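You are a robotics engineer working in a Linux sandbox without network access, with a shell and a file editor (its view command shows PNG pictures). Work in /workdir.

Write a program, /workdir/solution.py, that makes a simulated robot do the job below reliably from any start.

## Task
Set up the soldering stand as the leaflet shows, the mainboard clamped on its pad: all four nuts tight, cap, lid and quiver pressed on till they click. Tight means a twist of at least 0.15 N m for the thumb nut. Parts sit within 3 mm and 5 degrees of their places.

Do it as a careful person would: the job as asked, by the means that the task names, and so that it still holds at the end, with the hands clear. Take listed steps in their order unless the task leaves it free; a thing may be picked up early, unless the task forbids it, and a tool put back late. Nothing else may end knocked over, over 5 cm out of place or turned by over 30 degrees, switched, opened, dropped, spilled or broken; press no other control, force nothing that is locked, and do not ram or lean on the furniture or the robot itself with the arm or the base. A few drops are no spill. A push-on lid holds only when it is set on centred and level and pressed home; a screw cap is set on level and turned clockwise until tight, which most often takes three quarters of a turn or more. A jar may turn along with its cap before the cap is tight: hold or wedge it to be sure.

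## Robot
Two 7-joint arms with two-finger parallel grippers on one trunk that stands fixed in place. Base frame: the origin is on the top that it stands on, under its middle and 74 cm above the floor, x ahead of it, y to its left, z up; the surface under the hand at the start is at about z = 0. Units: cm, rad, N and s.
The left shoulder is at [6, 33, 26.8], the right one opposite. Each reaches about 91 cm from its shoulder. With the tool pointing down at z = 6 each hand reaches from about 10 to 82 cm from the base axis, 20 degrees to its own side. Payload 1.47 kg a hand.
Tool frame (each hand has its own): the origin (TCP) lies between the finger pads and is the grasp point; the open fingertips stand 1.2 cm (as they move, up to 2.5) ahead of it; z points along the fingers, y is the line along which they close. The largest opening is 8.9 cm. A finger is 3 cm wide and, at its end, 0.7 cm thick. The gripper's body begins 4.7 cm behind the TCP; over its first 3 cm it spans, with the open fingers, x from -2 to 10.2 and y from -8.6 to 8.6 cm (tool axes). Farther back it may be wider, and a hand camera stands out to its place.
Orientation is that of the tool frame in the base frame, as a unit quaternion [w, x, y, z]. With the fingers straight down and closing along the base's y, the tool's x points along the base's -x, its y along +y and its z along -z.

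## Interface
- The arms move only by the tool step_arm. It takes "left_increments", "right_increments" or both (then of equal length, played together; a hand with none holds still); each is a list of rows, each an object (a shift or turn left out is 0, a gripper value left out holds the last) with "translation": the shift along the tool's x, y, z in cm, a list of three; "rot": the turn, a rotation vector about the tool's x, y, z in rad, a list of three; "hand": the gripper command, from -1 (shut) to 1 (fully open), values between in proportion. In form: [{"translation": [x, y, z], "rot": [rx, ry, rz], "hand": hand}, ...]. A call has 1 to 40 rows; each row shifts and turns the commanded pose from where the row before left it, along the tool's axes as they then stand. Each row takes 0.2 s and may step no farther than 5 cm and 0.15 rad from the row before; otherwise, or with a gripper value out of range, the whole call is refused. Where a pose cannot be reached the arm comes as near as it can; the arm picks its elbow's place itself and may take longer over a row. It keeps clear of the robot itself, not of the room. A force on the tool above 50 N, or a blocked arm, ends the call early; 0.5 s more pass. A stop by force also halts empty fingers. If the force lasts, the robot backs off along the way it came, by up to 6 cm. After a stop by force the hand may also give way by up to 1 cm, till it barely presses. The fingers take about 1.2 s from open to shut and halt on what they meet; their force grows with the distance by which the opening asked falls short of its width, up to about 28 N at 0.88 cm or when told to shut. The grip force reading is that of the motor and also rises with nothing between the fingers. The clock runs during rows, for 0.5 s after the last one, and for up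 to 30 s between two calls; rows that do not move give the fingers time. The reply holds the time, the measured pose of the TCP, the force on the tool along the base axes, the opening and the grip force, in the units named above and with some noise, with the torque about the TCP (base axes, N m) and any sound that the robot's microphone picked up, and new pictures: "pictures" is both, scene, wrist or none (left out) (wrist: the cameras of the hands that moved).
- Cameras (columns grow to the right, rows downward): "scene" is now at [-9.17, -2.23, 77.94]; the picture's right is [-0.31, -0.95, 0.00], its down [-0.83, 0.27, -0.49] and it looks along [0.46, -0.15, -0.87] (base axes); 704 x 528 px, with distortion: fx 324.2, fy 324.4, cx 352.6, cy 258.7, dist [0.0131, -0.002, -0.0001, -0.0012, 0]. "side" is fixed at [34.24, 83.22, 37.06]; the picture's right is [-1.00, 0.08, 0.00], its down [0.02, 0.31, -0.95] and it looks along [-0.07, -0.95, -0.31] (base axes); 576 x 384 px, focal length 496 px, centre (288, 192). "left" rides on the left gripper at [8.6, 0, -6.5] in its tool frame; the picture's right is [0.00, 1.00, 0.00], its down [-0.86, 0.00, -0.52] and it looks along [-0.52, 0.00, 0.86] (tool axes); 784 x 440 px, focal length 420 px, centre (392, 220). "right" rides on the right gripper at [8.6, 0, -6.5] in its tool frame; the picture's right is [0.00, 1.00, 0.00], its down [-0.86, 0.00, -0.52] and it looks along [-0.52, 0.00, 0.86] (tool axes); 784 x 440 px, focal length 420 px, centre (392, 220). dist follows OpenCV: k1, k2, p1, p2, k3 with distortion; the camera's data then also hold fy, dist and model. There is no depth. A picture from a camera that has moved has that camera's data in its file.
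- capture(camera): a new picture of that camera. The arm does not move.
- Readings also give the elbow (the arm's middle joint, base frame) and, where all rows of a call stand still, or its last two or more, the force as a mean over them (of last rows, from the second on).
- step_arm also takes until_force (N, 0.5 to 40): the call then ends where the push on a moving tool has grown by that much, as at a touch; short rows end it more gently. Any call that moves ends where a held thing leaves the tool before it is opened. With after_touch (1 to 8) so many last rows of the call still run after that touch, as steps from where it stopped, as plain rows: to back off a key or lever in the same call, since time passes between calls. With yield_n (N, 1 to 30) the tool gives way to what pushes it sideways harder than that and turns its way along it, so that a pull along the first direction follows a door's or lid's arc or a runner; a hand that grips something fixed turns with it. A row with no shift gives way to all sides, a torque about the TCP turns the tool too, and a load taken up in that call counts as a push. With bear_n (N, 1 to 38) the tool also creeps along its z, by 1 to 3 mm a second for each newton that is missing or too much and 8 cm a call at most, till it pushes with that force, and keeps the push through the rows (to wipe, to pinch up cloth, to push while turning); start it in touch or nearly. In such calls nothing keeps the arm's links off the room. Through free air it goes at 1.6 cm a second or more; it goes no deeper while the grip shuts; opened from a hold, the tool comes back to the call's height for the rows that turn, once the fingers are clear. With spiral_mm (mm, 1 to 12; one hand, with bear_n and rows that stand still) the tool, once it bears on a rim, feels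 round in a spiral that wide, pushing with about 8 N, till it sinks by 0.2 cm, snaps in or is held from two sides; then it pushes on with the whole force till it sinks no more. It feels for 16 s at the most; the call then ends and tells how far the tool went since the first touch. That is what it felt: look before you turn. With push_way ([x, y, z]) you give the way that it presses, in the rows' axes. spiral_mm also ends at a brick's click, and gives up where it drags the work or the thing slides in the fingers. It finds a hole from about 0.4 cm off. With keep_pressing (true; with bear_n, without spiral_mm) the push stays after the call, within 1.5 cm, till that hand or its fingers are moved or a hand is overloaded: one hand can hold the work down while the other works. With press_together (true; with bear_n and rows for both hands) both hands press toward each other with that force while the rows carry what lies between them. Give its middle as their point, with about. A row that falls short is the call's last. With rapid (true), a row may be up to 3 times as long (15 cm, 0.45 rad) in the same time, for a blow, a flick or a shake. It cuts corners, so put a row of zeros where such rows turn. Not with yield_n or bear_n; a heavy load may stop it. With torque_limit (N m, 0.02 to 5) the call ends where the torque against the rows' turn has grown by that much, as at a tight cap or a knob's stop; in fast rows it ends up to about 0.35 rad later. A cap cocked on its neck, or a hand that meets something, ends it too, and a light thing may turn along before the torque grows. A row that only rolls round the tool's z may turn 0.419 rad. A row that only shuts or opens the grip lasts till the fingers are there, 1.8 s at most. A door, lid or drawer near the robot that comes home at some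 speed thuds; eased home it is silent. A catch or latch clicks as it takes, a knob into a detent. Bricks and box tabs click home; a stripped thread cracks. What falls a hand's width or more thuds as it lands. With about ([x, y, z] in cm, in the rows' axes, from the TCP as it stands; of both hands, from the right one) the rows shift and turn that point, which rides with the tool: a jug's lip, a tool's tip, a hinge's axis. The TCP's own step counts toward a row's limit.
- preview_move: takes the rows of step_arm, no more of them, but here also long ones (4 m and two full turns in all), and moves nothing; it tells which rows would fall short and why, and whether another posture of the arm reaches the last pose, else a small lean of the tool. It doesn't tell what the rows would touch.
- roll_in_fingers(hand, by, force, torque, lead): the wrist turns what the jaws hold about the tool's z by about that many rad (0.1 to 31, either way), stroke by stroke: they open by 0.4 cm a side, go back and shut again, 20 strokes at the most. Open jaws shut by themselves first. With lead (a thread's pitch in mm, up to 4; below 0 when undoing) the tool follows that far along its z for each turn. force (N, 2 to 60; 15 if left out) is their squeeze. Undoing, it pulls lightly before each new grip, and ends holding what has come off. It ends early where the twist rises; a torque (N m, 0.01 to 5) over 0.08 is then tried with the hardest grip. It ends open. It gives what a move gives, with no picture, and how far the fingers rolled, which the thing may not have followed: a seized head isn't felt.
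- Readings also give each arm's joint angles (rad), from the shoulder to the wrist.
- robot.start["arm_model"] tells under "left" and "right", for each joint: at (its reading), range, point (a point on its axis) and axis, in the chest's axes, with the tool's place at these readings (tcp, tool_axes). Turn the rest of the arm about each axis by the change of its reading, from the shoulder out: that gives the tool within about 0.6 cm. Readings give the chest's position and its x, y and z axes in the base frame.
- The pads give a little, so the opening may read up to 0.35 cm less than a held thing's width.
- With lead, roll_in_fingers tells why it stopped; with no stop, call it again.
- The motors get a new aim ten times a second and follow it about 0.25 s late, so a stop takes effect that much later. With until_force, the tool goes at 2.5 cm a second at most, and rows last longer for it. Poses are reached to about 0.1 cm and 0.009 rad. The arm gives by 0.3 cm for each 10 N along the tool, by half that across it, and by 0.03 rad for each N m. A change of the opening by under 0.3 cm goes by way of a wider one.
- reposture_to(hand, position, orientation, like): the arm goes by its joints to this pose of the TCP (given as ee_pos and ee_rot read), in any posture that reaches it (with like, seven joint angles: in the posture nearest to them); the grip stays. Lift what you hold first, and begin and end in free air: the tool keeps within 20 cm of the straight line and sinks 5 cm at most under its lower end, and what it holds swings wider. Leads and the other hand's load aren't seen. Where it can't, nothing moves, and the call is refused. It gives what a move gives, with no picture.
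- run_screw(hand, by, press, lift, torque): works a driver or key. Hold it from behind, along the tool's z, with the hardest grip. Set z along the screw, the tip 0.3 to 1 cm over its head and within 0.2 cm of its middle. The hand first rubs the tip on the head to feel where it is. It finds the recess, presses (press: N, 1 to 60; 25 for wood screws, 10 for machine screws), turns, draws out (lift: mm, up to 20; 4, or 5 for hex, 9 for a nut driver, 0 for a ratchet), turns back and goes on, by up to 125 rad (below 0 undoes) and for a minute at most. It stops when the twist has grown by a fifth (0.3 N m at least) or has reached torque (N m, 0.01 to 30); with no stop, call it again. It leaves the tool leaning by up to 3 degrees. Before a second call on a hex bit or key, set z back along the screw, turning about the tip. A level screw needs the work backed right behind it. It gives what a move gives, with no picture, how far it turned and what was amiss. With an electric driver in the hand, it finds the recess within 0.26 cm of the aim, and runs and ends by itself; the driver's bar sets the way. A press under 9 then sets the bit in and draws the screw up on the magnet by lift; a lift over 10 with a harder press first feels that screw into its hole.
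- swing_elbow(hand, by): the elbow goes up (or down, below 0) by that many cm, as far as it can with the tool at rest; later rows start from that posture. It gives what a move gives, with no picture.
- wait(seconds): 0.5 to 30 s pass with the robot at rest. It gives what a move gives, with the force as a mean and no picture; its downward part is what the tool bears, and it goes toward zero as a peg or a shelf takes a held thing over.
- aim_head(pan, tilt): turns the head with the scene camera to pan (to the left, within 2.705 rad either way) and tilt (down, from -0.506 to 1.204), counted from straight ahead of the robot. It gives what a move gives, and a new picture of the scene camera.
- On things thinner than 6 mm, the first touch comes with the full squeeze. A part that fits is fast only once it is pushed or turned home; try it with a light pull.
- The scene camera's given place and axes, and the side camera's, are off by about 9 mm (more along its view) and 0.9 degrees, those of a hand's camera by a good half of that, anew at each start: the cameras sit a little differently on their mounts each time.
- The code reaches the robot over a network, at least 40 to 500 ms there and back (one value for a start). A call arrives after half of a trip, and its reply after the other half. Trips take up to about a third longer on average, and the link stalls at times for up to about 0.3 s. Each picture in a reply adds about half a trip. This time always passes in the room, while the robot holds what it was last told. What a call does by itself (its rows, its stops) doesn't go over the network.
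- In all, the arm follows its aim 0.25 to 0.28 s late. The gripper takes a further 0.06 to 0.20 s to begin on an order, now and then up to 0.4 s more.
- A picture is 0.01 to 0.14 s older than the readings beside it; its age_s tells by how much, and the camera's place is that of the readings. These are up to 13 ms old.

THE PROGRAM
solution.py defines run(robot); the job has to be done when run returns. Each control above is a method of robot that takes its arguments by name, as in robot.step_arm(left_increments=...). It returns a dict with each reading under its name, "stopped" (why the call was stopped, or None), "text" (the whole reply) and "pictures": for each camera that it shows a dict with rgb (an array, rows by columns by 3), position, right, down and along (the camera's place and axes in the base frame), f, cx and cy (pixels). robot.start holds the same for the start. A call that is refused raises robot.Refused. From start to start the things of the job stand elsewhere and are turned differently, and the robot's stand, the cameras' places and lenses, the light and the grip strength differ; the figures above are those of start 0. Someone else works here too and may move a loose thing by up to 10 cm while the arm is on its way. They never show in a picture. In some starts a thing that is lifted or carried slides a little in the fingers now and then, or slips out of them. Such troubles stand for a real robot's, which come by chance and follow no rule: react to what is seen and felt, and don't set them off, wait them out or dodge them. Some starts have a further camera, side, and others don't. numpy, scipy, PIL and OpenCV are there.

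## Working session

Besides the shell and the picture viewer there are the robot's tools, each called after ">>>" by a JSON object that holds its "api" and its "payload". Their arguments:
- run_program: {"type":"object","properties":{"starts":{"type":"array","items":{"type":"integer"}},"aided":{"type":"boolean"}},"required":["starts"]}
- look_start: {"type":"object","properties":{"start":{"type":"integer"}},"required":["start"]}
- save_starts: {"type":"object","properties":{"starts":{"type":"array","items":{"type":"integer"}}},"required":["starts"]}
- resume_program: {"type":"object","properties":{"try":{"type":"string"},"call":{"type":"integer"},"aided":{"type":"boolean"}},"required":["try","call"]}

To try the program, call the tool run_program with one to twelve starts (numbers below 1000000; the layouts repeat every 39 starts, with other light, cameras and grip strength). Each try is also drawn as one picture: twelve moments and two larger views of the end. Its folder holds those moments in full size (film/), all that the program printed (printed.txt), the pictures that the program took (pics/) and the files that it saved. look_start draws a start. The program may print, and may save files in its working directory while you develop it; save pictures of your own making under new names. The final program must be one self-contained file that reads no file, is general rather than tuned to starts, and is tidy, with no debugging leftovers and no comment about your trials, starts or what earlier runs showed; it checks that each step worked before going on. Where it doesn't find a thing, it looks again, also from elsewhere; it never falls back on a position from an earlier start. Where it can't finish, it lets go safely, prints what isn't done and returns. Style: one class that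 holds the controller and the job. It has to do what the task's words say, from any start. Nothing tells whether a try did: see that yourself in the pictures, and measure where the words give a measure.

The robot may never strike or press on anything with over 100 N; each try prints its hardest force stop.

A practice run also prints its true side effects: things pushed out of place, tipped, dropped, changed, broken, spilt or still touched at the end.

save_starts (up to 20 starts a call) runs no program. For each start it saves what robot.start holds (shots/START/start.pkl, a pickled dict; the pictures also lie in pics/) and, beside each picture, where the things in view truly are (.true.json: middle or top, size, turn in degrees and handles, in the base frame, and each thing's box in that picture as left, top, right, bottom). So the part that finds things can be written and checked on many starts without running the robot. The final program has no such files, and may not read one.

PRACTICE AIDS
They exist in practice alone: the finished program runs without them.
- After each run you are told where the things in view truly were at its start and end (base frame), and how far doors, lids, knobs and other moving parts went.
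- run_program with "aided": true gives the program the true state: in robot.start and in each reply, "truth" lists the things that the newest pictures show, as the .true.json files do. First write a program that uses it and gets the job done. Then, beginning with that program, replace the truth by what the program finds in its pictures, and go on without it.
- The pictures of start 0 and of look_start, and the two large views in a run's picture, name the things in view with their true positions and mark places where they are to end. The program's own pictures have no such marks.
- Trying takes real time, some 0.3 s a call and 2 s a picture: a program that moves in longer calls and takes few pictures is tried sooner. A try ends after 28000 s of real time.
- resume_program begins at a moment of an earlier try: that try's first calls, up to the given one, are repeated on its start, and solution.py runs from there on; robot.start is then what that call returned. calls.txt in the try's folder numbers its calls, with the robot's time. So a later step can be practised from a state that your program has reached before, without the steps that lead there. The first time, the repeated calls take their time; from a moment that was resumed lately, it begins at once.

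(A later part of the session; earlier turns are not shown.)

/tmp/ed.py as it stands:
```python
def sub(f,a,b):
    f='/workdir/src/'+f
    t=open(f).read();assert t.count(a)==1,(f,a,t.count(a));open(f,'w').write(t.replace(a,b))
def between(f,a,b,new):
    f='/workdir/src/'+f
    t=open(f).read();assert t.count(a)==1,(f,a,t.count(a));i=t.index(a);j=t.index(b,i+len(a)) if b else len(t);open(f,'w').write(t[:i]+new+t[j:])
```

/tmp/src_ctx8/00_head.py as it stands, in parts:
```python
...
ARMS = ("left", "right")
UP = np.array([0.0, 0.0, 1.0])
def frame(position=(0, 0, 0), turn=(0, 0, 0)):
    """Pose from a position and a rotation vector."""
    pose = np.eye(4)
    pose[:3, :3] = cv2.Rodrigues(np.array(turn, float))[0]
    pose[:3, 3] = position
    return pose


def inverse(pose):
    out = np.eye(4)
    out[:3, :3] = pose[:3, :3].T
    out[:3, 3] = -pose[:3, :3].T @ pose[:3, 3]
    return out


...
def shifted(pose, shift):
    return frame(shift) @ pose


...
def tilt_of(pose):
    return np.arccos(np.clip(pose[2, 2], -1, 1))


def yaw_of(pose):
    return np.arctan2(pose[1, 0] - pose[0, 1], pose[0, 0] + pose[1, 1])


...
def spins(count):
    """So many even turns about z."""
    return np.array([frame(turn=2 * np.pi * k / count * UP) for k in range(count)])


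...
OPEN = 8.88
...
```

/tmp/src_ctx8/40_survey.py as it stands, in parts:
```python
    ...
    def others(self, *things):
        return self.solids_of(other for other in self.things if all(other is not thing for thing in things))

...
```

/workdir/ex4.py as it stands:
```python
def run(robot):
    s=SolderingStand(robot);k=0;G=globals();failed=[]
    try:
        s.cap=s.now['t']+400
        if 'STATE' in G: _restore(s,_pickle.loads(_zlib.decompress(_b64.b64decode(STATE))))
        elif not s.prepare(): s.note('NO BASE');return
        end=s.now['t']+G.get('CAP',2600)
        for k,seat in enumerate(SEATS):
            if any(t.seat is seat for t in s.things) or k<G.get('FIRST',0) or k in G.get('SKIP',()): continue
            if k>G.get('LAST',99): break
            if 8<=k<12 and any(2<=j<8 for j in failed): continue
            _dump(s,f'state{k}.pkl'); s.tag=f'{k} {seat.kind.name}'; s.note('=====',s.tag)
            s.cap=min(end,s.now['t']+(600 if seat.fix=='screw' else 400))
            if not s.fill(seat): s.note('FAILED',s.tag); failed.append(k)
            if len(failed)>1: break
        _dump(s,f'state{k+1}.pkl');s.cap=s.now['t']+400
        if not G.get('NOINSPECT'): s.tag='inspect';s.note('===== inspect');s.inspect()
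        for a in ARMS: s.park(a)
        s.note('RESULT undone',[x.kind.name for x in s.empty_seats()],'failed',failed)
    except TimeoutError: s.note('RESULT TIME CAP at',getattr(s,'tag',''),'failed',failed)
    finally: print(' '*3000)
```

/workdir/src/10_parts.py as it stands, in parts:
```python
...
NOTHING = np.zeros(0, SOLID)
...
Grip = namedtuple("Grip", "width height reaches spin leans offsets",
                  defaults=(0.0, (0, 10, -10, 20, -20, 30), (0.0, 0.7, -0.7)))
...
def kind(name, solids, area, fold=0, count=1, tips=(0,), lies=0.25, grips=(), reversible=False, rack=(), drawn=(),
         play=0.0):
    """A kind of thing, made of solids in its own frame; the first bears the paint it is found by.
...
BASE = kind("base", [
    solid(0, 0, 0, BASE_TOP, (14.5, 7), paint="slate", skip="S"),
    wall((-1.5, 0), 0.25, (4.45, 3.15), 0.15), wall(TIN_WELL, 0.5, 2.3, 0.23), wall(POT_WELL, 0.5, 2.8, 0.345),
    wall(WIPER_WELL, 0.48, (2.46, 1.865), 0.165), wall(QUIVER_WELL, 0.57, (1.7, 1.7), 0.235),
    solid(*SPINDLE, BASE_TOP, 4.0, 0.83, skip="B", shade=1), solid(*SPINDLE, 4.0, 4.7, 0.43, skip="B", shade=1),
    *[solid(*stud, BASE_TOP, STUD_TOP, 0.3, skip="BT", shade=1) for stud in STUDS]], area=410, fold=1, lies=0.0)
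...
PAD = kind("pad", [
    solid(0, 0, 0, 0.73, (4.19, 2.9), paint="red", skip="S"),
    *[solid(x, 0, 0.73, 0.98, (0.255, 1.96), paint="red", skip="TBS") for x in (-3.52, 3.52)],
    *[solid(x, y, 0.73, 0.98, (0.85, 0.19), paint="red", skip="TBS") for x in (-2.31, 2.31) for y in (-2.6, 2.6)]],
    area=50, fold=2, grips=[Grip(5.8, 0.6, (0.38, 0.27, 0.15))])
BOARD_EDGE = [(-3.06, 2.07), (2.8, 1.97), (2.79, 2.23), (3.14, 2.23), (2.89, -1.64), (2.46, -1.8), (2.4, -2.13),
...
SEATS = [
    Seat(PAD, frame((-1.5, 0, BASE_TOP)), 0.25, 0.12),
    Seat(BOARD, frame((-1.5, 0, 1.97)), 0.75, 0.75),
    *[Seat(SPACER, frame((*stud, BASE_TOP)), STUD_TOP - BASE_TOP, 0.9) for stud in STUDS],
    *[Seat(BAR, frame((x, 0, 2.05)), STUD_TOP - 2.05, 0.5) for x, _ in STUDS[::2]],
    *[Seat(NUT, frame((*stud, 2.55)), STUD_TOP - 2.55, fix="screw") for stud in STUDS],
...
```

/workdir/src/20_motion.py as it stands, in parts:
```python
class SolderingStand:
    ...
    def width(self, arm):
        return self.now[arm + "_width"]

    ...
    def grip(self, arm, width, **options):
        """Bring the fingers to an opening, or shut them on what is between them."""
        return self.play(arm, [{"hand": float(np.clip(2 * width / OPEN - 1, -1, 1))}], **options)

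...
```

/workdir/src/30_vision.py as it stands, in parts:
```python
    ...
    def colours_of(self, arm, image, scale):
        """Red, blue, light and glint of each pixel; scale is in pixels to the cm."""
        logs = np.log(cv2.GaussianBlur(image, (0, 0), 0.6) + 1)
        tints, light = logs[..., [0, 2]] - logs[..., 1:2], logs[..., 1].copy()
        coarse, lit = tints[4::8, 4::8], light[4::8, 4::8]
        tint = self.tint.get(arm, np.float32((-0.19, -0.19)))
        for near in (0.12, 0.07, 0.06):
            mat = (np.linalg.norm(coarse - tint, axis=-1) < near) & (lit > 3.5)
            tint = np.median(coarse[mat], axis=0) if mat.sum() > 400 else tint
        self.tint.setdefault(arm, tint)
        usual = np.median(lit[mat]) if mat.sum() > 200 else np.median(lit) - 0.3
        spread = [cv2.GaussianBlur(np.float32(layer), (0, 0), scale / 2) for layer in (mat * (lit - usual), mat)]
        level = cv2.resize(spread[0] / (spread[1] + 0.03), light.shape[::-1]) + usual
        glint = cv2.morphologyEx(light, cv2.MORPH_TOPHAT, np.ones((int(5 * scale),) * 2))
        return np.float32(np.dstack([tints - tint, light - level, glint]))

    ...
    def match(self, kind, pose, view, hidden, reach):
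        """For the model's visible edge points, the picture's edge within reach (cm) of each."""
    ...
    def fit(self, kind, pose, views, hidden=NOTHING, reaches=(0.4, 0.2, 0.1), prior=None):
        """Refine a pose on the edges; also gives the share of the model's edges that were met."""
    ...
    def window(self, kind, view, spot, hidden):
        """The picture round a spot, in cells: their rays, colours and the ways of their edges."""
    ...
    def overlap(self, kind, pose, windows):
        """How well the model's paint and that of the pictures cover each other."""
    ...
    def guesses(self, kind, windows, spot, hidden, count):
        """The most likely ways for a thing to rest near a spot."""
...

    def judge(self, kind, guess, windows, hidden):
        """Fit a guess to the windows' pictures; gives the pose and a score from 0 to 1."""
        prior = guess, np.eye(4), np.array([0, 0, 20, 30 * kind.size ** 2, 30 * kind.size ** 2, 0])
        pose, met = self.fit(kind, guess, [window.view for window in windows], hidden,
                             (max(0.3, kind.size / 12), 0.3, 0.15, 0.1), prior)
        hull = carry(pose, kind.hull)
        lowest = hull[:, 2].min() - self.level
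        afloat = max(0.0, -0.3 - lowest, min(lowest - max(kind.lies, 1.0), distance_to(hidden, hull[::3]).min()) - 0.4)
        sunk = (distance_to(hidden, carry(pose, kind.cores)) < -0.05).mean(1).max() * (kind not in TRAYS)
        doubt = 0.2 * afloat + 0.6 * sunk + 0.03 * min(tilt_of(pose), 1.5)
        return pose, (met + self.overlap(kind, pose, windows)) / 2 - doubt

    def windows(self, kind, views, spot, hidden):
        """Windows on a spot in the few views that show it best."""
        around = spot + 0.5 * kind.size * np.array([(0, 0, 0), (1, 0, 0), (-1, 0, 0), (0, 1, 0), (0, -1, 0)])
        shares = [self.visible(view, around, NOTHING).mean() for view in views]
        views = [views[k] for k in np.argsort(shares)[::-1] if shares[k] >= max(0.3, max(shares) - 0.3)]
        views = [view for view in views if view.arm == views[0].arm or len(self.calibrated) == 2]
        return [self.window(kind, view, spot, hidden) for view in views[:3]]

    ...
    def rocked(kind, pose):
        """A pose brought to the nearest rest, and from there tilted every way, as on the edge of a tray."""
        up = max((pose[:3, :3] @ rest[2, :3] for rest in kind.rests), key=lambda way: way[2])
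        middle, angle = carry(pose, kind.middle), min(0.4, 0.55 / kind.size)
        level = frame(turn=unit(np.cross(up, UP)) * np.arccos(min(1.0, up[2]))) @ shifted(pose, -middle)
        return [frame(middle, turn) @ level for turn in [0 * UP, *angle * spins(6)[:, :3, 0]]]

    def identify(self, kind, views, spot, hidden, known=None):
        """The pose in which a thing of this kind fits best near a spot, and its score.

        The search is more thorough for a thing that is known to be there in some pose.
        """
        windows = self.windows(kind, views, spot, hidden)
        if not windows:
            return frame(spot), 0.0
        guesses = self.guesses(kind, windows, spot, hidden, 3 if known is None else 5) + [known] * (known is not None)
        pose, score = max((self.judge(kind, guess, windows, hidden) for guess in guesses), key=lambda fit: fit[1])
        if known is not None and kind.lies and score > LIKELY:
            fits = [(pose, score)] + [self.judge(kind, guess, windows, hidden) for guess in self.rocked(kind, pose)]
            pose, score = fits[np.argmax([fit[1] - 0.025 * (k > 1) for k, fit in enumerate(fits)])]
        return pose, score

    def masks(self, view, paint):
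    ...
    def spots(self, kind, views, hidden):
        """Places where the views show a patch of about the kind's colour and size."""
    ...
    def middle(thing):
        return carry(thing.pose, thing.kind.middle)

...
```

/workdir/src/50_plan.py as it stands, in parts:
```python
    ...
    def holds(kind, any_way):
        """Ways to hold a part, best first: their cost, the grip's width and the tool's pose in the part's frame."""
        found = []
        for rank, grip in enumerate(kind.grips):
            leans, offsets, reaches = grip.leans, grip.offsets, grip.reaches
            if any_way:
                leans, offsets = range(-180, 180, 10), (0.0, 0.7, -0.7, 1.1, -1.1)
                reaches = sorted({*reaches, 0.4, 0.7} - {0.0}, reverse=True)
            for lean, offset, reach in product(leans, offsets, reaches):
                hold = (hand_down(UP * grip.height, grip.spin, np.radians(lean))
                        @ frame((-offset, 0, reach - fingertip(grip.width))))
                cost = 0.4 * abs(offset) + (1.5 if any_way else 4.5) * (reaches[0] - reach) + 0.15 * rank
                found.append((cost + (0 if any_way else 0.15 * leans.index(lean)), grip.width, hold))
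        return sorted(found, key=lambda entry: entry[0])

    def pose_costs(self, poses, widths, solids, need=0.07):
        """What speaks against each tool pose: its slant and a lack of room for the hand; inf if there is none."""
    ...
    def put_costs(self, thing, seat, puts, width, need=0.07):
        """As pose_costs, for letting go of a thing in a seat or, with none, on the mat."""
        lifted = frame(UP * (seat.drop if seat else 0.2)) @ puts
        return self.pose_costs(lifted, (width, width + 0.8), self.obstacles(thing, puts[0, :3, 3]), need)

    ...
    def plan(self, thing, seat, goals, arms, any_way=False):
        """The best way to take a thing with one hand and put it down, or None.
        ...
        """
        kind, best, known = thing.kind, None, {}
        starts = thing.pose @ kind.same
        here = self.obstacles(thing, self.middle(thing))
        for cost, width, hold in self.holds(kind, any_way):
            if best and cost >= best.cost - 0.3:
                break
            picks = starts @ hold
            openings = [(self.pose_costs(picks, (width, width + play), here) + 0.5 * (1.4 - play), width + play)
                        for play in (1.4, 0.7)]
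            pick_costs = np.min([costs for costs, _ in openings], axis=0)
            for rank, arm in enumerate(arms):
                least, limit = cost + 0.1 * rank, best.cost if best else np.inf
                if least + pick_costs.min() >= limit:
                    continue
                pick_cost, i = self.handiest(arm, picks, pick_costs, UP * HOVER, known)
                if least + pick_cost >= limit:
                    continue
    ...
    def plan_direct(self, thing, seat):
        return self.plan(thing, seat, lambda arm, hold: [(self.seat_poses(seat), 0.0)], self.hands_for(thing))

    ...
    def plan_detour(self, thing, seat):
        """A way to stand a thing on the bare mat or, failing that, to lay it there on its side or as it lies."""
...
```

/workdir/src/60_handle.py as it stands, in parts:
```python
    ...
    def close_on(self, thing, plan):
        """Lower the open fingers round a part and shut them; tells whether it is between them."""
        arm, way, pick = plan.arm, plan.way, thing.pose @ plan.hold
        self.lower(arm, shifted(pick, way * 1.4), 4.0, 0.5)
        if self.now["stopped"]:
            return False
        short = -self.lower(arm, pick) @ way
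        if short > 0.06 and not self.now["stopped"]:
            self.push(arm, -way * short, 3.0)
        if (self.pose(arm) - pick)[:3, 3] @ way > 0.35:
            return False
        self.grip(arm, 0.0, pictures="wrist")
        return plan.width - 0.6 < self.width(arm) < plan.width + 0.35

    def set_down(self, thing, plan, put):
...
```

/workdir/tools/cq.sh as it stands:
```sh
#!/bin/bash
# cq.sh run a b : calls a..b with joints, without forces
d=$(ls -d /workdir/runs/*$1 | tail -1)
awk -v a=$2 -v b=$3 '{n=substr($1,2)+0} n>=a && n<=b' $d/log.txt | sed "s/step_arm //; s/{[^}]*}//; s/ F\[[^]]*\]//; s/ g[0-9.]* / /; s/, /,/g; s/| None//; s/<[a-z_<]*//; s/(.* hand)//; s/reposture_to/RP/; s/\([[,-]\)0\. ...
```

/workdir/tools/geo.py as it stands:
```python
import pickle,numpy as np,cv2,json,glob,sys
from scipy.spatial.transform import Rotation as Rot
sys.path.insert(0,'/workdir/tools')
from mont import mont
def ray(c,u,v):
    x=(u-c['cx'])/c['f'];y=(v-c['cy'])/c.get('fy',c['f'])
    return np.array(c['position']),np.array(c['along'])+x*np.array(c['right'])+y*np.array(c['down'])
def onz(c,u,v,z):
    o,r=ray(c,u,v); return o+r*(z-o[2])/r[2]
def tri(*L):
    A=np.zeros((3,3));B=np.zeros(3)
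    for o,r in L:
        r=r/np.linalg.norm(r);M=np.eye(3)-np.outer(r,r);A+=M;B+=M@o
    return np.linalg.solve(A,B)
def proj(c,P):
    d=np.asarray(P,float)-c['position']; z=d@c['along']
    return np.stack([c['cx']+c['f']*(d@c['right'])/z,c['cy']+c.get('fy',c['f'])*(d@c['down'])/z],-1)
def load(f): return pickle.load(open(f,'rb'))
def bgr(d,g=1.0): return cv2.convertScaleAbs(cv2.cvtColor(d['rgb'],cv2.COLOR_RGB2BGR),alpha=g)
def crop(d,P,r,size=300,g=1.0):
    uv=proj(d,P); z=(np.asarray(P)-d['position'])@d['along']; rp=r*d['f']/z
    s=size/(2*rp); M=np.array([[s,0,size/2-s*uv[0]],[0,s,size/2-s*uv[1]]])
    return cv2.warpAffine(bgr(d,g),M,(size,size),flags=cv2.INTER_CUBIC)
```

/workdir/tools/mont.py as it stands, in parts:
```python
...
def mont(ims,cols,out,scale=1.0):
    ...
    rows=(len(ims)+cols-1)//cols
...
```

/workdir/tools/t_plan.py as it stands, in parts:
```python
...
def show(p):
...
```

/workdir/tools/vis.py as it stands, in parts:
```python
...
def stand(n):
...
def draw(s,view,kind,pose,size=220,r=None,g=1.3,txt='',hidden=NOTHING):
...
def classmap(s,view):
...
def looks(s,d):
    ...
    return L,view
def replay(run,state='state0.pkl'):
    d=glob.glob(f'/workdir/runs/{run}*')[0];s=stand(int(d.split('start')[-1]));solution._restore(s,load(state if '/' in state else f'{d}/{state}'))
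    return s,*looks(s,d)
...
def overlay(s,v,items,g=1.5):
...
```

View /workdir/view/a.png

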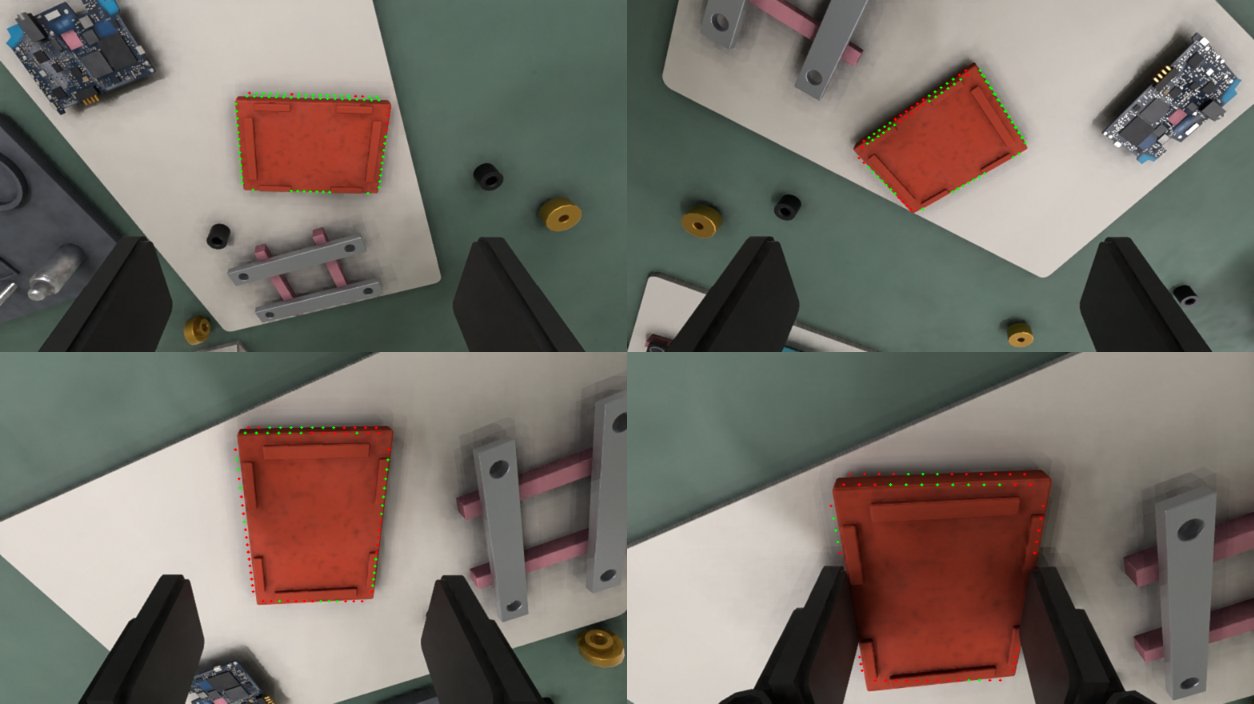

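```bash
cd /workdir; cat > tools/t_flat.py <<'E'
from vis import *
import re
for run in sys.argv[1:]:
    d=glob.glob(f'/workdir/runs/{run}')[0];out=[]
    for k in (0,1,12,13,15,16,17):
        if not os.path.exists(f'{d}/state{k}.pkl'): continue
        s,L,view=replay(run,f'state{k}.pkl');kind=SEATS[k].kind
        idx=[i for i,l in enumerate(L) if l['tag'].startswith(f'{k} ')][:2]
        c=[t for t in s.things if t.kind is kind]
        if not c or len(idx)<2: continue
        t=max(c,key=lambda t:t.score);vs=[view(i) for i in idx];hid=s.others(t)
        p,sc=s.identify(kind,vs,s.middle(t),hid,known=t.pose);W=s.windows(kind,vs,s.middle(t),hid)
        g=s.rocked(kind,p)[0];q,met=s.fit(kind,g,vs,hid,(.3,.3,.15,.1),(g,np.eye(4),np.array([0,0,20,1e8,1e8,0])))
        f=(met+s.overlap(kind,q,W))/2
        out.append(f"{kind.name[:4]} t{np.degrees(tilt_of(p)):.0f} {sc:.2f}/{f:.2f}")
    print(run[-3:],' | '.join(out),flush=True)
E
cd tools; python3 t_flat.py 015_start125 015_start149 015_start137 015_start142 015_start135 015_start124; cd ..; python3 - <<'E'
import glob,re,collections
W=collections.defaultdict(list)
for d in glob.glob('runs/01[45]_*'):
    plans=[(int(m[1]),m[2]) for l in open(d+'/printed.txt') if (m:=re.match(r'[\d.]+ #(\d+) plan (\w+) ',l))]
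    for l in open(d+'/log.txt'):
        m=re.match(r'#(\d+) .* grip<close_on.* F\[.*, (\S+)\] w(\S+) ',l)
        if m: W[[k for n,k in plans if n<=int(m[1])][-1]].append((float(m[3]),float(m[2])))
for k,v in W.items():
    w=sorted(x for x,_ in v);print(k,len(w),w[:4],w[len(w)//2],w[-3:],'Fz>2:',[x for x in v if abs(x[1])>2.5][:5])
E
```

```text
125 pad t4 0.84/0.81
149 pad t4 0.90/0.79 | main t0 0.73/0.73 | tin t0 0.88/0.88 | reel t1 0.87/0.87 | wipe t0 0.92/0.92 | pot t9 0.91/0.76 | lid t0 0.76/0.76
137 pad t4 0.91/0.79 | main t2 0.67/0.66 | tin t0 0.93/0.93 | reel t1 0.90/0.90 | wipe t1 0.90/0.90 | pot t0 0.89/0.89 | lid t1 0.79/0.79
142 pad t3 0.90/0.85 | main t0 0.76/0.76 | tin t0 0.95/0.94 | reel t7 0.90/0.71 | wipe t1 0.89/0.89 | pot t0 0.91/0.90 | lid t0 0.80/0.80
135 pad t0 0.95/0.95 | main t1 0.80/0.80 | tin t0 0.79/0.79 | reel t1 0.90/0.90 | wipe t0 0.88/0.88 | pot t0 0.93/0.93 | lid t0 0.84/0.84
124 pad t0 0.95/0.95 | main t0 0.74/0.73 | tin t1 0.92/0.92 | reel t1 0.90/0.91 | wipe t1 0.91/0.92 | pot t0 0.95/0.95 | lid t0 0.85/0.85
pad 28 [0.0, 0.28, 2.49, 5.16] 5.79 [5.82, 5.82, 5.83] Fz>2: [(5.59, 3.8), (5.18, 9.2), (2.49, 5.9), (5.16, 9.5), (5.2, 10.0)]
mainboard 19 [4.24, 4.24, 4.26, 4.27] 4.28 [4.29, 4.29, 4.3] Fz>2: []
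tin 19 [3.69, 3.71, 3.73, 3.75] 3.77 [3.8, 3.81, 3.82] Fz>2: []
reel 16 [4.92, 4.96, 4.99, 5.01] 5.08 [5.13, 5.19, 5.19] Fz>2: []
cap 18 [2.53, 2.53, 2.53, 2.55] 2.56 [2.59, 2.59, 2.62] Fz>2: []
wiper 17 [0.0, 3.18, 3.19, 3.19] 3.2 [4.39, 4.41, 4.44] Fz>2: []
lid 17 [4.81, 4.83, 4.86, 4.9] 4.96 [5.01, 5.02, 5.03] Fz>2: []
spacer 43 [1.26, 1.27, 1.28, 1.28] 1.36 [1.41, 1.41, 1.42] Fz>2: []
bar 20 [1.37, 1.38, 1.39, 1.39] 1.4 [1.42, 1.43, 1.43] Fz>2: []
nut 52 [0.0, 2.02, 2.02, 2.03] 2.14 [2.21, 2.21, 2.22] Fz>2: []
pot 14 [4.7, 4.71, 4.71, 4.73] 4.76 [4.78, 4.79, 4.81] Fz>2: [(4.81, 4.6)]
quiver 21 [1.86, 1.87, 1.87, 1.87] 1.89 [3.04, 3.04, 3.08] Fz>2: [(3.08, 3.1)]
iron 22 [1.45, 1.46, 1.46, 1.47] 1.49 [1.5, 1.51, 1.51] Fz>2: []
```

```bash
cd /workdir/tools; cat > t_a.py <<'E'
from vis import *
s,L,view=replay('015_start125','state0.pkl')
idx=[i for i,l in enumerate(L) if 111<l['t']<190]
t=[t for t in s.things if t.kind is PAD][0];print(s.level,{a:np.round(np.median(v),2) for a,v in s.standoffs.items()})
vs=[view(i) for i in idx];print([v.arm for v in vs]);hid=s.others(t);W=s.windows(PAD,vs[:2],s.middle(t),hid)
g=frame((36.55,4.65,.59),UP*np.radians(68))
for V in (vs[:2],vs[:1],vs[1:2],vs[2:3]):
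  for w in (1e8,800):
    q,met=s.fit(PAD,g,V,hid,(.15,.1),(g,np.eye(4),np.array([0,0,1e4 if len(V)<2 else 20,w,w,0])));print(q[:3,3].round(2),round(np.degrees(tilt_of(q)),1),round(met,2),round(s.overlap(PAD,q,W),2))
q,met=s.fit(PAD,g,vs[:2],hid,(.15,.1),(g,np.eye(4),np.array([0,0,20,1e8,1e8,0])))
cv2.imwrite('/workdir/view/a.png',np.hstack([draw(s,v,PAD,q,size=420,r=5.6,g=1.5) for v in vs[:3]]))
E
python3 t_a.py
```

```text
0.0811468805589835 {'left': np.float64(-0.01), 'right': np.float64(-0.02)}
['right', 'right', 'right', 'right', 'right', 'right']
[36.57  4.62  0.58] 0.0 0.89 0.98
[36.58  4.61  0.58] 0.6 0.9 0.98
[36.57  4.63  0.59] 0.0 0.89 0.98
[36.57  4.63  0.59] 0.1 0.89 0.98
[36.57  4.61  0.59] 0.0 0.84 0.98
[36.58  4.6   0.59] 1.2 0.87 0.98
[36.58  4.62  0.59] 0.0 0.9 0.98
[36.58  4.62  0.59] 0.3 0.9 0.98
```

```bash
cd /workdir/tools; cat > t_b.py <<'E'
from vis import *
d='/workdir/runs/015_start130';s=stand(130);s.note=lambda *a:print(*a)
L,view=looks(s,d);vs=[view(i) for i in range(7)];print([(v.arm,v.seen[:3,3].round()) for v in vs],s.tint)
s.room=SimpleNamespace(back=74.,right=-63.,easels=[])
sp=s.spots(BASE,vs,NOTHING);print(sp)
W=s.windows(BASE,vs,sp[0],NOTHING);print([w.view.arm for w in W])
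for g in s.guesses(BASE,W,sp[0],NOTHING,3):
    p,sc=s.judge(BASE,g,W,NOTHING);print(g[:3,3].round(1),round(np.degrees(yaw_of(g))),p[:3,3].round(2),round(np.degrees(yaw_of(p))),round(sc,2),s.fit(BASE,p,[w.view for w in W],reaches=())[1],s.overlap(BASE,p,W))
p,_=s.identify(BASE,vs,sp[0],NOTHING)
ims=[overlay(s,w.view,[(BASE,p,NOTHING)],1.2) for w in W[:2]];ims+=[classmap(s,w.view) for w in W[:2]]
cv2.imwrite('/workdir/view/a.png',cv2.resize(mont(ims,2) if 0 else np.vstack([np.hstack(ims[:len(ims)//2]),np.hstack(ims[len(ims)//2:])]),None,fx=.75,fy=.75))
E
python3 t_b.py
```

```text
[('right', array([ 35., -43.,  46.])), ('right', array([ 35., -28.,  46.])), ('right', array([ 36., -12.,  46.])), ('left', array([36.,  4., 46.])), ('left', array([36., 19., 46.])), ('left', array([36., 35., 46.])), ('left', array([36., 51., 46.]))] {'right': array([-0.22, -0.12], dtype=float32), 'left': array([-0.19, -0.19], dtype=float32)}
[array([33.38, -2.12,  0.5 ]), array([72.78,  7.93,  0.5 ])]
['left', 'left']
[33.4  2.   0. ] 90 [33.64  1.55 -1.06] 89 0.01 0.3074031656548262 0.11477024168143181
[33.4 -1.1  0. ] -90 [33.63 -1.92 -1.5 ] -90 0.13 0.6922118269536971 0.12136340514026157
[32.4  2.   0. ] 70 [32.62  1.86  0.06] 73 0.12 0.1335264655238442 0.10327228117563601
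```

View /workdir/view/a.png

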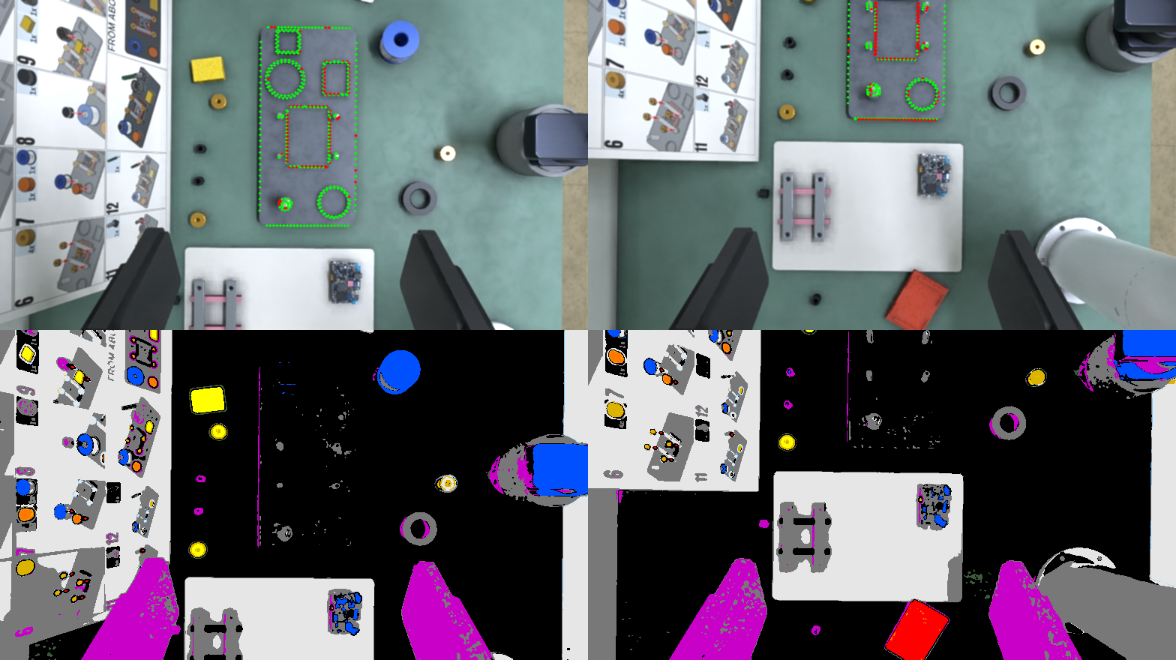

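```bash
cd /workdir/tools; python3 - <<'E'
from ed import *
sub('30_vision.py','''        tint = self.tint.get(arm, np.float32((-0.19, -0.19)))
''','''        greenest = coarse[(lit > 3.5) & (coarse.sum(-1) <= np.percentile(coarse[lit > 3.5].sum(-1), 25))]
        tint = self.tint.get(arm, np.median(greenest, axis=0))
''')
sub('30_vision.py','''    def judge(self, kind, guess, windows, hidden):
        """Fit a guess to the windows' pictures; gives the pose and a score from 0 to 1."""
        prior = guess, np.eye(4), np.array([0, 0, 20, 30 * kind.size ** 2, 30 * kind.size ** 2, 0])
        pose, met = self.fit(kind, guess, [window.view for window in windows], hidden,
                             (max(0.3, kind.size / 12), 0.3, 0.15, 0.1), prior)
''','''    def judge(self, kind, guess, windows, hidden, close=False):
        """Fit a rough or a close guess to the windows' pictures; gives the pose and a score from 0 to 1."""
        prior = guess, np.eye(4), np.array([0, 0, 20, 30 * kind.size ** 2, 30 * kind.size ** 2, 0])
        reaches = (0.15, 0.1, 0.1) if close else (max(0.3, kind.size / 12), 0.3, 0.15, 0.1)
        pose, met = self.fit(kind, guess, [window.view for window in windows], hidden, reaches, prior)
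''')
sub('30_vision.py','doubt = 0.2 * afloat + 0.6 * sunk','doubt = 0.2 * afloat * (windows[0].view.arm in self.calibrated) + 0.6 * sunk')
sub('30_vision.py','''            fits = [(pose, score)] + [self.judge(kind, guess, windows, hidden) for guess in self.rocked(kind, pose)]
            pose, score = fits[np.argmax([fit[1] - 0.025 * (k > 1) for k, fit in enumerate(fits)])]
''','''            rocked = self.rocked(kind, pose)
            fits = [(pose, score), self.judge(kind, rocked[0], windows, hidden, close=True)]
            fits += [self.judge(kind, guess, windows, hidden) for guess in rocked]
            pose, score = fits[np.argmax([fit[1] - 0.025 * (k > 2) for k, fit in enumerate(fits)])]
''')
sub('60_handle.py','''        return plan.width - 0.6 < self.width(arm) < plan.width + 0.35
''','''        # Fingers that bear on something as they shut have ridden up on the part.
        give = 0.15 if self.now[arm + "_wrist_force"][2] > 3.0 else 0.5
        return plan.width - give < self.width(arm) < plan.width + 0.4
''')
E
cd ..; ./mk.sh ex4.py; cd tools; cat > t_tint.py <<'E'
from vis import *
out=[]
for d in sorted(glob.glob('/workdir/runs/01[345]_*')):
    s=stand(1);L,view=looks(s,d);r=[]
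    for arm in ARMS:
        idx=[i for i,l in enumerate(L) if l['arm']==arm][:8];ts=[]
        for i in idx:
            s.tint={};v=view(i);ts.append(s.tint[arm])
        ts=np.array(ts);r.append(f"{ts[0].round(2)} sp{np.abs(ts-ts[0]).max():.2f}")
    out.append(d.split('start')[1]+' '+' '.join(r))
print('\n'.join(out))
E
python3 t_tint.py | sed 's/0\././g' | paste - - ; python3 t_b.py | tail -3;  python3 t_flat.py 015_start125
```

```text
40 [-.21 -.12] sp.02 [-.21 -.14] sp.03	46 [-.18 -.14] sp.02 [-.2  -.14] sp.02
52 [-.23 -.08] sp.03 [-.21 -.15] sp.03	59 [-.17 -.17] sp.01 [-.23 -.09] sp.02
60 [-.21 -.1 ] sp.02 [-.23 -.13] sp.03	64 [-.17 -.13] sp.02 [-.21 -.15] sp.03
67 [-.17 -.14] sp.02 [-.17 -.14] sp.01	71 [-.16 -.21] sp.02 [-.17 -.2 ] sp.02
103 [-.18 -.13] sp.02 [-.25 -.14] sp.03	106 [-.3 -.1] sp.02 [-.19 -.18] sp.02
79 [-.21 -.12] sp.02 [-.21 -.17] sp.03	80 [-.2  -.13] sp.02 [-.2  -.13] sp.02
85 [-.24 -.08] sp.02 [-.18 -.16] sp.02	98 [-.2  -.12] sp.01 [-.17 -.16] sp.01
99 [-.15 -.16] sp.02 [-.16 -.17] sp.03	119 [-.22 -.11] sp.02 [-.2  -.15] sp.02
124 [-.18 -.14] sp.03 [-.17 -.15] sp.02	125 [-.18 -.1 ] sp.02 [-.18 -.12] sp.01
130 [-.24 -.03] sp.02 [-.22 -.12] sp.03	132 [-.16 -.2 ] sp.02 [-.14 -.24] sp.03
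135 [-.16 -.16] sp.03 [-.2  -.18] sp.02	137 [-.19 -.15] sp.01 [-.17 -.15] sp.01
138 [-.17 -.11] sp.02 [-.22 -.11] sp.03	142 [-.24 -.12] sp.02 [-.19 -.15] sp.03
144 [-.15 -.15] sp.01 [-.21 -.17] sp.03	145 [-.16 -.12] sp.01 [-.22 -.08] sp.01
149 [-.16 -.15] sp.02 [-.1  -.21] sp.01	
[33.4 -1.1  0. ] -90 [33.63 -1.92 -1.5 ] -90 0.83 0.6922118269536971 0.9758134026587393
[33.4  0.9  0. ] 90 [33.62  1.23 -0.89] 89 0.57 0.33997593145977684 0.8002735098783229
[32.4  0.9  0. ] 70 [32.58  1.06  0.06] 72 0.39 0.12658827532317776 0.6567500575720568
125 pad t4 0.84/0.81
```

```bash
cd /workdir/tools; cat > t_a.py <<'E'
from vis import *
s,L,view=replay('015_start125','state0.pkl')
idx=[i for i,l in enumerate(L) if 111<l['t']<190]
t=[t for t in s.things if t.kind is PAD][0]
vs=[view(i) for i in idx[:2]];hid=s.others(t);W=s.windows(PAD,vs,s.middle(t),hid)
p,sc=s.identify(PAD,vs,s.middle(t),hid,known=t.pose)
def sh(n,q,sc):print(n,q[:3,3].round(2),round(np.degrees(tilt_of(q)),1),round(sc,2))
sh('id',p,sc);g=s.rocked(PAD,p)[0];sh('g',g,0);sh('close',*s.judge(PAD,g,W,hid,True))
for sx in ((0,0,0),(.1,0,0),(-.1,0,0),(0,.1,0),(0,-.1,0),(0,0,.1),(0,0,-.1),(.15,0,0)): sh(sx,*s.judge(PAD,shifted(g,sx),W,hid,True))
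for k,g in enumerate(s.rocked(PAD,p)): sh(k,*s.judge(PAD,g,W,hid));sh('  close',*s.judge(PAD,g,W,hid,True))
E
python3 t_a.py
```

```text
id [36.48  4.65  0.56] 4.5 0.84
g [36.45  4.65  0.56] 0.0 0
close [36.47  4.65  0.57] 4.3 0.84
(0, 0, 0) [36.47  4.65  0.57] 4.3 0.84
(0.1, 0, 0) [36.58  4.61  0.58] 0.5 0.94
(-0.1, 0, 0) [36.37  4.7   0.56] 1.0 0.82
(0, 0.1, 0) [36.47  4.65  0.57] 4.2 0.84
(0, -0.1, 0) [36.58  4.61  0.58] 0.6 0.94
(0, 0, 0.1) [36.47  4.65  0.58] 4.0 0.85
(0, 0, -0.1) [36.48  4.65  0.57] 4.3 0.84
(0.15, 0, 0) [36.58  4.61  0.58] 0.5 0.94
0 [36.48  4.65  0.57] 4.3 0.84
  close [36.47  4.65  0.57] 4.3 0.84
1 [36.46  4.66  0.57] 3.8 0.84
  close [36.57  4.61  0.58] 0.8 0.94
2 [36.45  4.66  0.58] 2.9 0.83
  close [36.57  4.62  0.58] 0.5 0.94
3 [36.47  4.65  0.57] 3.9 0.84
  close [36.58  4.62  0.58] 0.3 0.94
4 [36.48  4.65  0.57] 4.6 0.84
  close [36.48  4.65  0.56] 4.6 0.84
5 [36.49  4.64  0.57] 4.8 0.84
  close [36.49  4.64  0.56] 4.8 0.84
6 [36.48  4.65  0.57] 4.5 0.84
  close [36.48  4.65  0.57] 4.5 0.84
```

```bash
cd /workdir/tools; python3 - <<'E'
from ed import *
between('30_vision.py','''            rocked = self.rocked(kind, pose)
''','''        return pose, score
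''','''            level, *tilted = self.rocked(kind, pose)
            nudged = [shifted(level, 0.12 * way) for way in spins(4)[:, :3, 0]]
            fits = [(pose, score)] + [self.judge(kind, guess, windows, hidden) for guess in [level, *tilted]]
            fits += [self.judge(kind, guess, windows, hidden, close=True) for guess in nudged + tilted]
            pose, score = max(fits, key=lambda fit: fit[1] - 0.025 * (fit[0][2, :3] @ level[2, :3] < np.cos(0.035)))
''')
sub('10_parts.py','grips=[Grip(5.8, 0.6, (0.38, 0.27, 0.15))])','''grips=[Grip(5.8, 0.6, (0.38, 0.27, 0.15), offsets=(0.0, 0.7, -0.7, 1.5, -1.5, 2.3, -2.3)),
                            Grip(8.38, 0.6, (0.3,), np.pi / 2, (0,), (0.0,))])''')
sub('50_plan.py','''leans, offsets = range(-180, 180, 10), (0.0, 0.7, -0.7, 1.1, -1.1)''','''leans, offsets = range(-180, 180, 10), {0.0, 0.7, -0.7, 1.1, -1.1, *offsets}''')
sub('50_plan.py','''                cost = 0.4 * abs(offset) + (1.5 if any_way else 4.5) * (reaches[0] - reach) + 0.15 * rank
''','''                cost = 0.4 * abs(offset) + (1.5 if any_way else 4.5) * (reaches[0] - reach) + 0.15 * rank
                cost += 2.0 * (grip.width > OPEN - 1.0)
''')
sub('50_plan.py','''            openings = [(self.pose_costs(picks, (width, width + play), here) + 0.5 * (1.4 - play), width + play)
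                        for play in (1.4, 0.7)]''','''            openings = [(self.pose_costs(picks, (width, opening), here) + 0.5 * (width + 1.4 - opening), opening)
                        for opening in np.minimum(OPEN, (width + 1.4, width + 0.7))]''')
sub('50_plan.py','(width, width + 0.8), self.obstacles','(width, min(OPEN, width + 0.8)), self.obstacles')
E
cd ..; ./mk.sh ex4.py; cd tools; python3 t_flat.py 015_start125 015_start142; cat > t_a.py <<'E'
from t_plan import *
s,L,view=replay('015_start125','state0.pkl');s.note=lambda *a:None
t=[t for t in s.things if t.kind is PAD][0];t.pose=frame((38.78,4.04,.58),UP*np.radians(68))
t0=time.time();p=s.plan_direct(t,SEATS[0]);print(show(p),p and (p.width,inverse(p.hold)[:3,3].round(1)),time.time()-t0)
t0=time.time();p=s.plan_detour(t,SEATS[0]);print(show(p),p and p.width,time.time()-t0)
E
python3 t_a.py; cd ..; python3 tools/lg.py 015_start124 500 803 "" 60 | cut -c1-150
```

```text
125 pad t1 0.94/0.94
142 pad t3 0.90/0.85 | main t1 0.76/0.77 | tin t0 0.95/0.94 | reel t7 0.90/0.71 | wipe t0 0.89/0.89 | pot t0 0.91/0.90 | lid t0 0.80/0.80
r c2.8 sl[0, 0] (8.38, array([ 0. , -0. ,  1.7])) 0.34897565841674805
l c2.1 sl[20, 20] DETOUR off[-2.5  0.   2. ] to[33. 18.] tilt0 5.8 3.3471312522888184
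505#251 follow nut [-.01 .01 .] -.0 .87
511#254 hold nut [.01 -.01 1.86] change [-.02 -.01 -.] [-. -.007 .] .88
520#259 hold nut [.01 -.02 1.84] change [-. -. -.02] [-. .005 -.] .82
520#259 follow base [.05 .01 -.02] -.0 .54
524#261  short [-.06 -.02 .65] [-.6,-1.0,1.3] T
528#262  short [.02 .01 .57] [-.6,-.2,-.7] nd): it sank and bears again,or is held fro 
581#262 FELL nut [28.1 -25.5 1.1] from 4.2
581#263 ODD roll_in_fingers screw_down<finish<attempt<fi the grip shut on nothing fingers rolled: 10.053 strokes: 6 stopped: the grip shut on nothing
581#263  rolled 10.053 [2.88 .84 1.54] the grip shut on nothing 
584#265 follow nut [.22 .05 -.] -.0 .25
584#265 follow base [.6 .06 -.01] -.0 .19
598#271 examine nut [.02 -.01 -.05] .4 .15
610#275 locate nut [26.85 -25.51 4.67] 93 .44
622#279 locate nut [26.93 -25.44 2.29] 5 .64
622#279 plan nut right direct 1.79 [. . 3.11] lean 0 slants [5,0] to [25.2 -26.2 2.6] 0 
628#282 follow nut [-.18 -.02 -.] -.001 .36
640#288 locate nut [26.93 -25.44 2.34] 5 .66
640#288 plan nut right direct 1.8 [. . 3.11] lean 0 slants [5,0] to [25.2 -26.2 2.6] 0 
647#291 follow nut [.1 -.29 -.] .001 .42
653#294 hold nut [.12 .01 2.25] change [.05 .01 .] [. . -.] .34
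670#304 locate nut [26.84 -25.9 3.06] 1 .94
670#304 plan nut right direct .17 [. . 2.81] lean 0 slants [1,0] to [25.2 -26.2 2.6] 0 
675#307 follow nut [-. -. .] .0 .6
682#310 hold nut [-.03 -.01 1.94] change [-.03 -.01 -.] [. -.001 -.] .84
699#320 locate nut [26.85 -25.9 3.11] 1 .88
699#320 plan nut right direct .18 [. . 2.81] lean 0 slants [1,0] to [25.2 -26.2 2.6] 0 
704#323 follow nut [.03 .02 .] -.0 .63
710#326 hold nut [-.06 -.01 1.9] change [-.02 -.01 -.] [-. .001 .] .83
728#336 locate nut [26.83 -25.9 3.05] 1 .91
728#336 plan nut right direct .19 [. . 2.81] lean 0 slants [1,0] to [25.2 -26.2 2.6] 0 
733#339 follow nut [-.01 . .] -.0 .63
740#342 hold nut [-.05 -.01 1.94] change [-.07 -.01 -.] [-. -.002 -.] .83
757#352 locate nut [26.83 -25.91 3.09] 2 .89
757#352 plan nut right direct .2 [. . 2.81] lean 0 slants [2,0] to [25.2 -26.2 2.6] 0 
762#355 follow nut [.03 .02 .] -.0 .65
769#358 hold nut [-.09 -. 1.94] change [-.05 -. -.] [-.001 .001 .] .84
786#368 locate nut [26.79 -25.9 3.08] 1 .9
786#368 plan nut right direct .18 [. . 2.81] lean 0 slants [1,0] to [25.2 -26.2 2.6] 0 
792#371 follow nut [-.01 -.03 .] -.0 .61
798#374 hold nut [-.02 -.02 1.87] change [-.01 -.02 -.] [-. -.002 .] .83
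803#378 FAILED 8 nut
803#378 ===== 9 nut
```

```bash
cd /workdir; tools/cq.sh 015_start124 258 266 230; grep "^#263" runs/015_start124/log.txt | cut -c1-500; grep -h "roll_in" runs/015_*/log.txt | sed -E 's/^(#[0-9]+) t([0-9.]+) roll_in_fingers (.).*-> (\[[^]]*\]) F(\[[^]]*\]) w([0-9.]+) g[0-9.]+ q(\[[^]]*\]) \| (.*)/\1 \3 \4 \7 \8/; s/fingers rolled/fr/; s/ \/ stopped.*//; s/, /,/g' | cut -c1-150 | head -24
```

```text
#258 t519.2 RP r n0 swing  -> [25.0,-26.22,7.56] w2.16 q[1.02,-1.07,-.96,3.08,-.94,1.1,.7]  | 
#259 t520.0 r n1 look  -> [25.03,-26.23,7.57] w2.16 q[1.02,-1.07,-.96,3.08,-.94,1.1,.7]  | 
#260 t521.8 r n4 lower  -> [25.16,-26.37,6.48] w2.16 q[1.02,-1.02,-1.0,3.09,-.98,1.04,.71]  | 
#261 t523.5 r n13 lower  -> [25.13,-26.29,5.98] w2.11 q[1.03,-.99,-1.03,3.09,-1.0,1.01,.71] | row 6 : TOUCH | 
#262 t528.2 r n3 insert  -> [25.21,-26.26,5.9] w2.04 q[1.03,-.96,-1.01,3.09,-1.0,.99,.72] | row 3 : it sank and bears again,or is held from two sides | the right tool went since the first touch: [.0,.03,-.03]
#263 t580.9 roll_in_fingers r n0 screw_down  -> [28.07,-25.43,6.87] w0.01 q[-.17,-.64,.68,3.03,.59,.72,1.83] | the grip shut on nothing | fingers rolled: 10.053 / strokes: 6 / stopped: the grip shut on nothing
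#264 t582.2 r n1 grip  -> [28.07,-25.43,6.87] w2.98 q[-.17,-.64,.68,3.03,.59,.72,1.83]  | 
#265 t583.8 r n5 let_go  -> [28.02,-25.4,11.41] w2.98 q[-.17,-.83,.59,2.98,.52,.96,1.84]  | 
#266 t584.8 r n1 rise  -> [27.99,-25.3,13.94] w2.98 q[-.17,-.9,.55,2.93,.48,1.07,1.85]  | 
#263 t580.9 roll_in_fingers r n0 screw_down<finish<attempt<fi {'by': 31.0, 'force': 15.0, 'torque': 0.25, 'lead': 1.0} -> [28.07, -25.43, 6.87] F[0.1, -0.8, 0.1] w0.01 g23.1 q[-0.17, -0.64, 0.68, 3.03, 0.59, 0.72, 1.83] | the grip shut on nothing | fingers rolled: 10.053 / strokes: 6 / stopped: the grip shut on nothing
#304 l [24.13,-12.68,5.41] [0.27,0.59,0.97,2.1,-0.7,0.83,-2.82] None | fr: 18.85 / strokes: 7
#305 l [24.13,-12.69,5.18] [0.23,0.63,1.02,2.1,-0.76,0.85,-2.8] None | fr: 15.708 / strokes: 6
#306 l [24.13,-12.65,5.1] [0.65,0.41,0.55,2.13,-0.36,0.69,-0.37] the twist at the wrist rose to the torque asked for | fr: 3.194 / strokes: 4
#307 l [24.11,-12.69,5.06] [0.53,0.45,0.69,2.13,-0.47,0.71,-1.05] the twist at the wrist rose to the torque asked for | fr: 0.75 / strokes: 2
#330 l [32.18,-12.71,5.38] [0.24,0.69,0.91,1.92,-0.68,0.92,-2.93] None | fr: 19.024 / strokes: 7
#331 l [32.16,-12.73,5.11] [0.22,0.72,0.95,1.92,-0.74,0.94,-2.9] None | fr: 15.708 / strokes: 6
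#332 l [32.13,-12.61,5.01] [0.01,1.07,1.3,1.89,-1.13,1.22,-1.13] the twist at the wrist rose to the torque asked for | fr: 3.822 / strokes: 6
#333 l [32.1,-12.65,5.04] [0.18,0.76,1.0,1.92,-0.81,0.96,-0.22] the twist at the wrist rose to the torque asked for | fr: 1.588 / strokes: 6
#334 l [32.06,-12.68,5.03] [0.14,0.78,1.04,1.93,-0.85,0.98,-0.55] the twist at the wrist rose to the torque asked for | fr: 0.175 / strokes: 2
#359 r [24.2,-18.2,5.64] [0.14,-0.59,0.74,3.04,0.66,0.65,2.61] None | fr: 18.85 / strokes: 7
#360 r [24.19,-18.15,5.37] [0.13,-0.57,0.75,3.04,0.66,0.64,2.28] None | fr: 15.359 / strokes: 6
#361 r [24.18,-18.22,5.29] [0.61,-0.47,0.1,3.07,0.08,0.53,-0.44] the twist at the wrist rose to the torque asked for | fr: 3.944 / strokes: 4
#362 r [24.19,-18.21,5.27] [0.61,-0.47,0.1,3.07,0.09,0.53,-0.43] the twist at the wrist rose to the torque asked for | fr: 0.017 / strokes: 2
#390 r [32.2,-18.18,5.72] [-0.43,-0.37,1.06,2.82,0.61,0.59,3.06] None | fr: 19.199 / strokes: 7
#391 r [32.21,-18.17,5.32] [-0.49,-0.37,1.13,2.81,0.62,0.59,3.06] None | fr: 15.708 / strokes: 6
#392 r [32.18,-18.18,5.1] [0.04,-0.21,0.52,2.85,0.22,0.48,0.37] the twist at the wrist rose to the torque asked for | fr: 3.194 / strokes: 4
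#393 r [32.18,-18.18,5.08] [0.04,-0.21,0.52,2.85,0.21,0.48,0.4] the twist at the wrist rose to the torque asked for | fr: 0.017 / strokes: 2
#263 r [28.07,-25.43,6.87] [-0.17,-0.64,0.68,3.03,0.59,0.72,1.83] the grip shut on nothing | fr: 10.053 / strokes: 6
#428 r [26.38,-17.96,5.6] [-0.03,-0.49,0.81,2.96,0.62,0.64,2.78] None | fr: 18.85 / strokes: 7
#429 r [26.38,-17.91,5.31] [-0.05,-0.48,0.84,2.96,0.65,0.64,2.76] None | fr: 18.85 / strokes: 7
#430 r [26.46,-17.96,5.28] [0.44,-0.38,0.24,3.0,0.2,0.52,0.12] the twist at the wrist rose to the torque asked for | fr: 0.035 / strokes: 2
#431 r [26.49,-17.95,5.26] [0.43,-0.38,0.26,3.0,0.21,0.52,0.18] the twist at the wrist rose to the torque asked for | fr: 0.035 / strokes: 2
#456 r [32.38,-25.67,5.69] [-0.34,-0.36,0.72,2.9,0.44,0.58,2.99] None | fr: 19.024 / strokes: 7
#457 r [32.33,-25.71,5.42] [-0.33,-0.35,0.69,2.9,0.44,0.57,2.98] None | fr: 15.708 / strokes: 6
```

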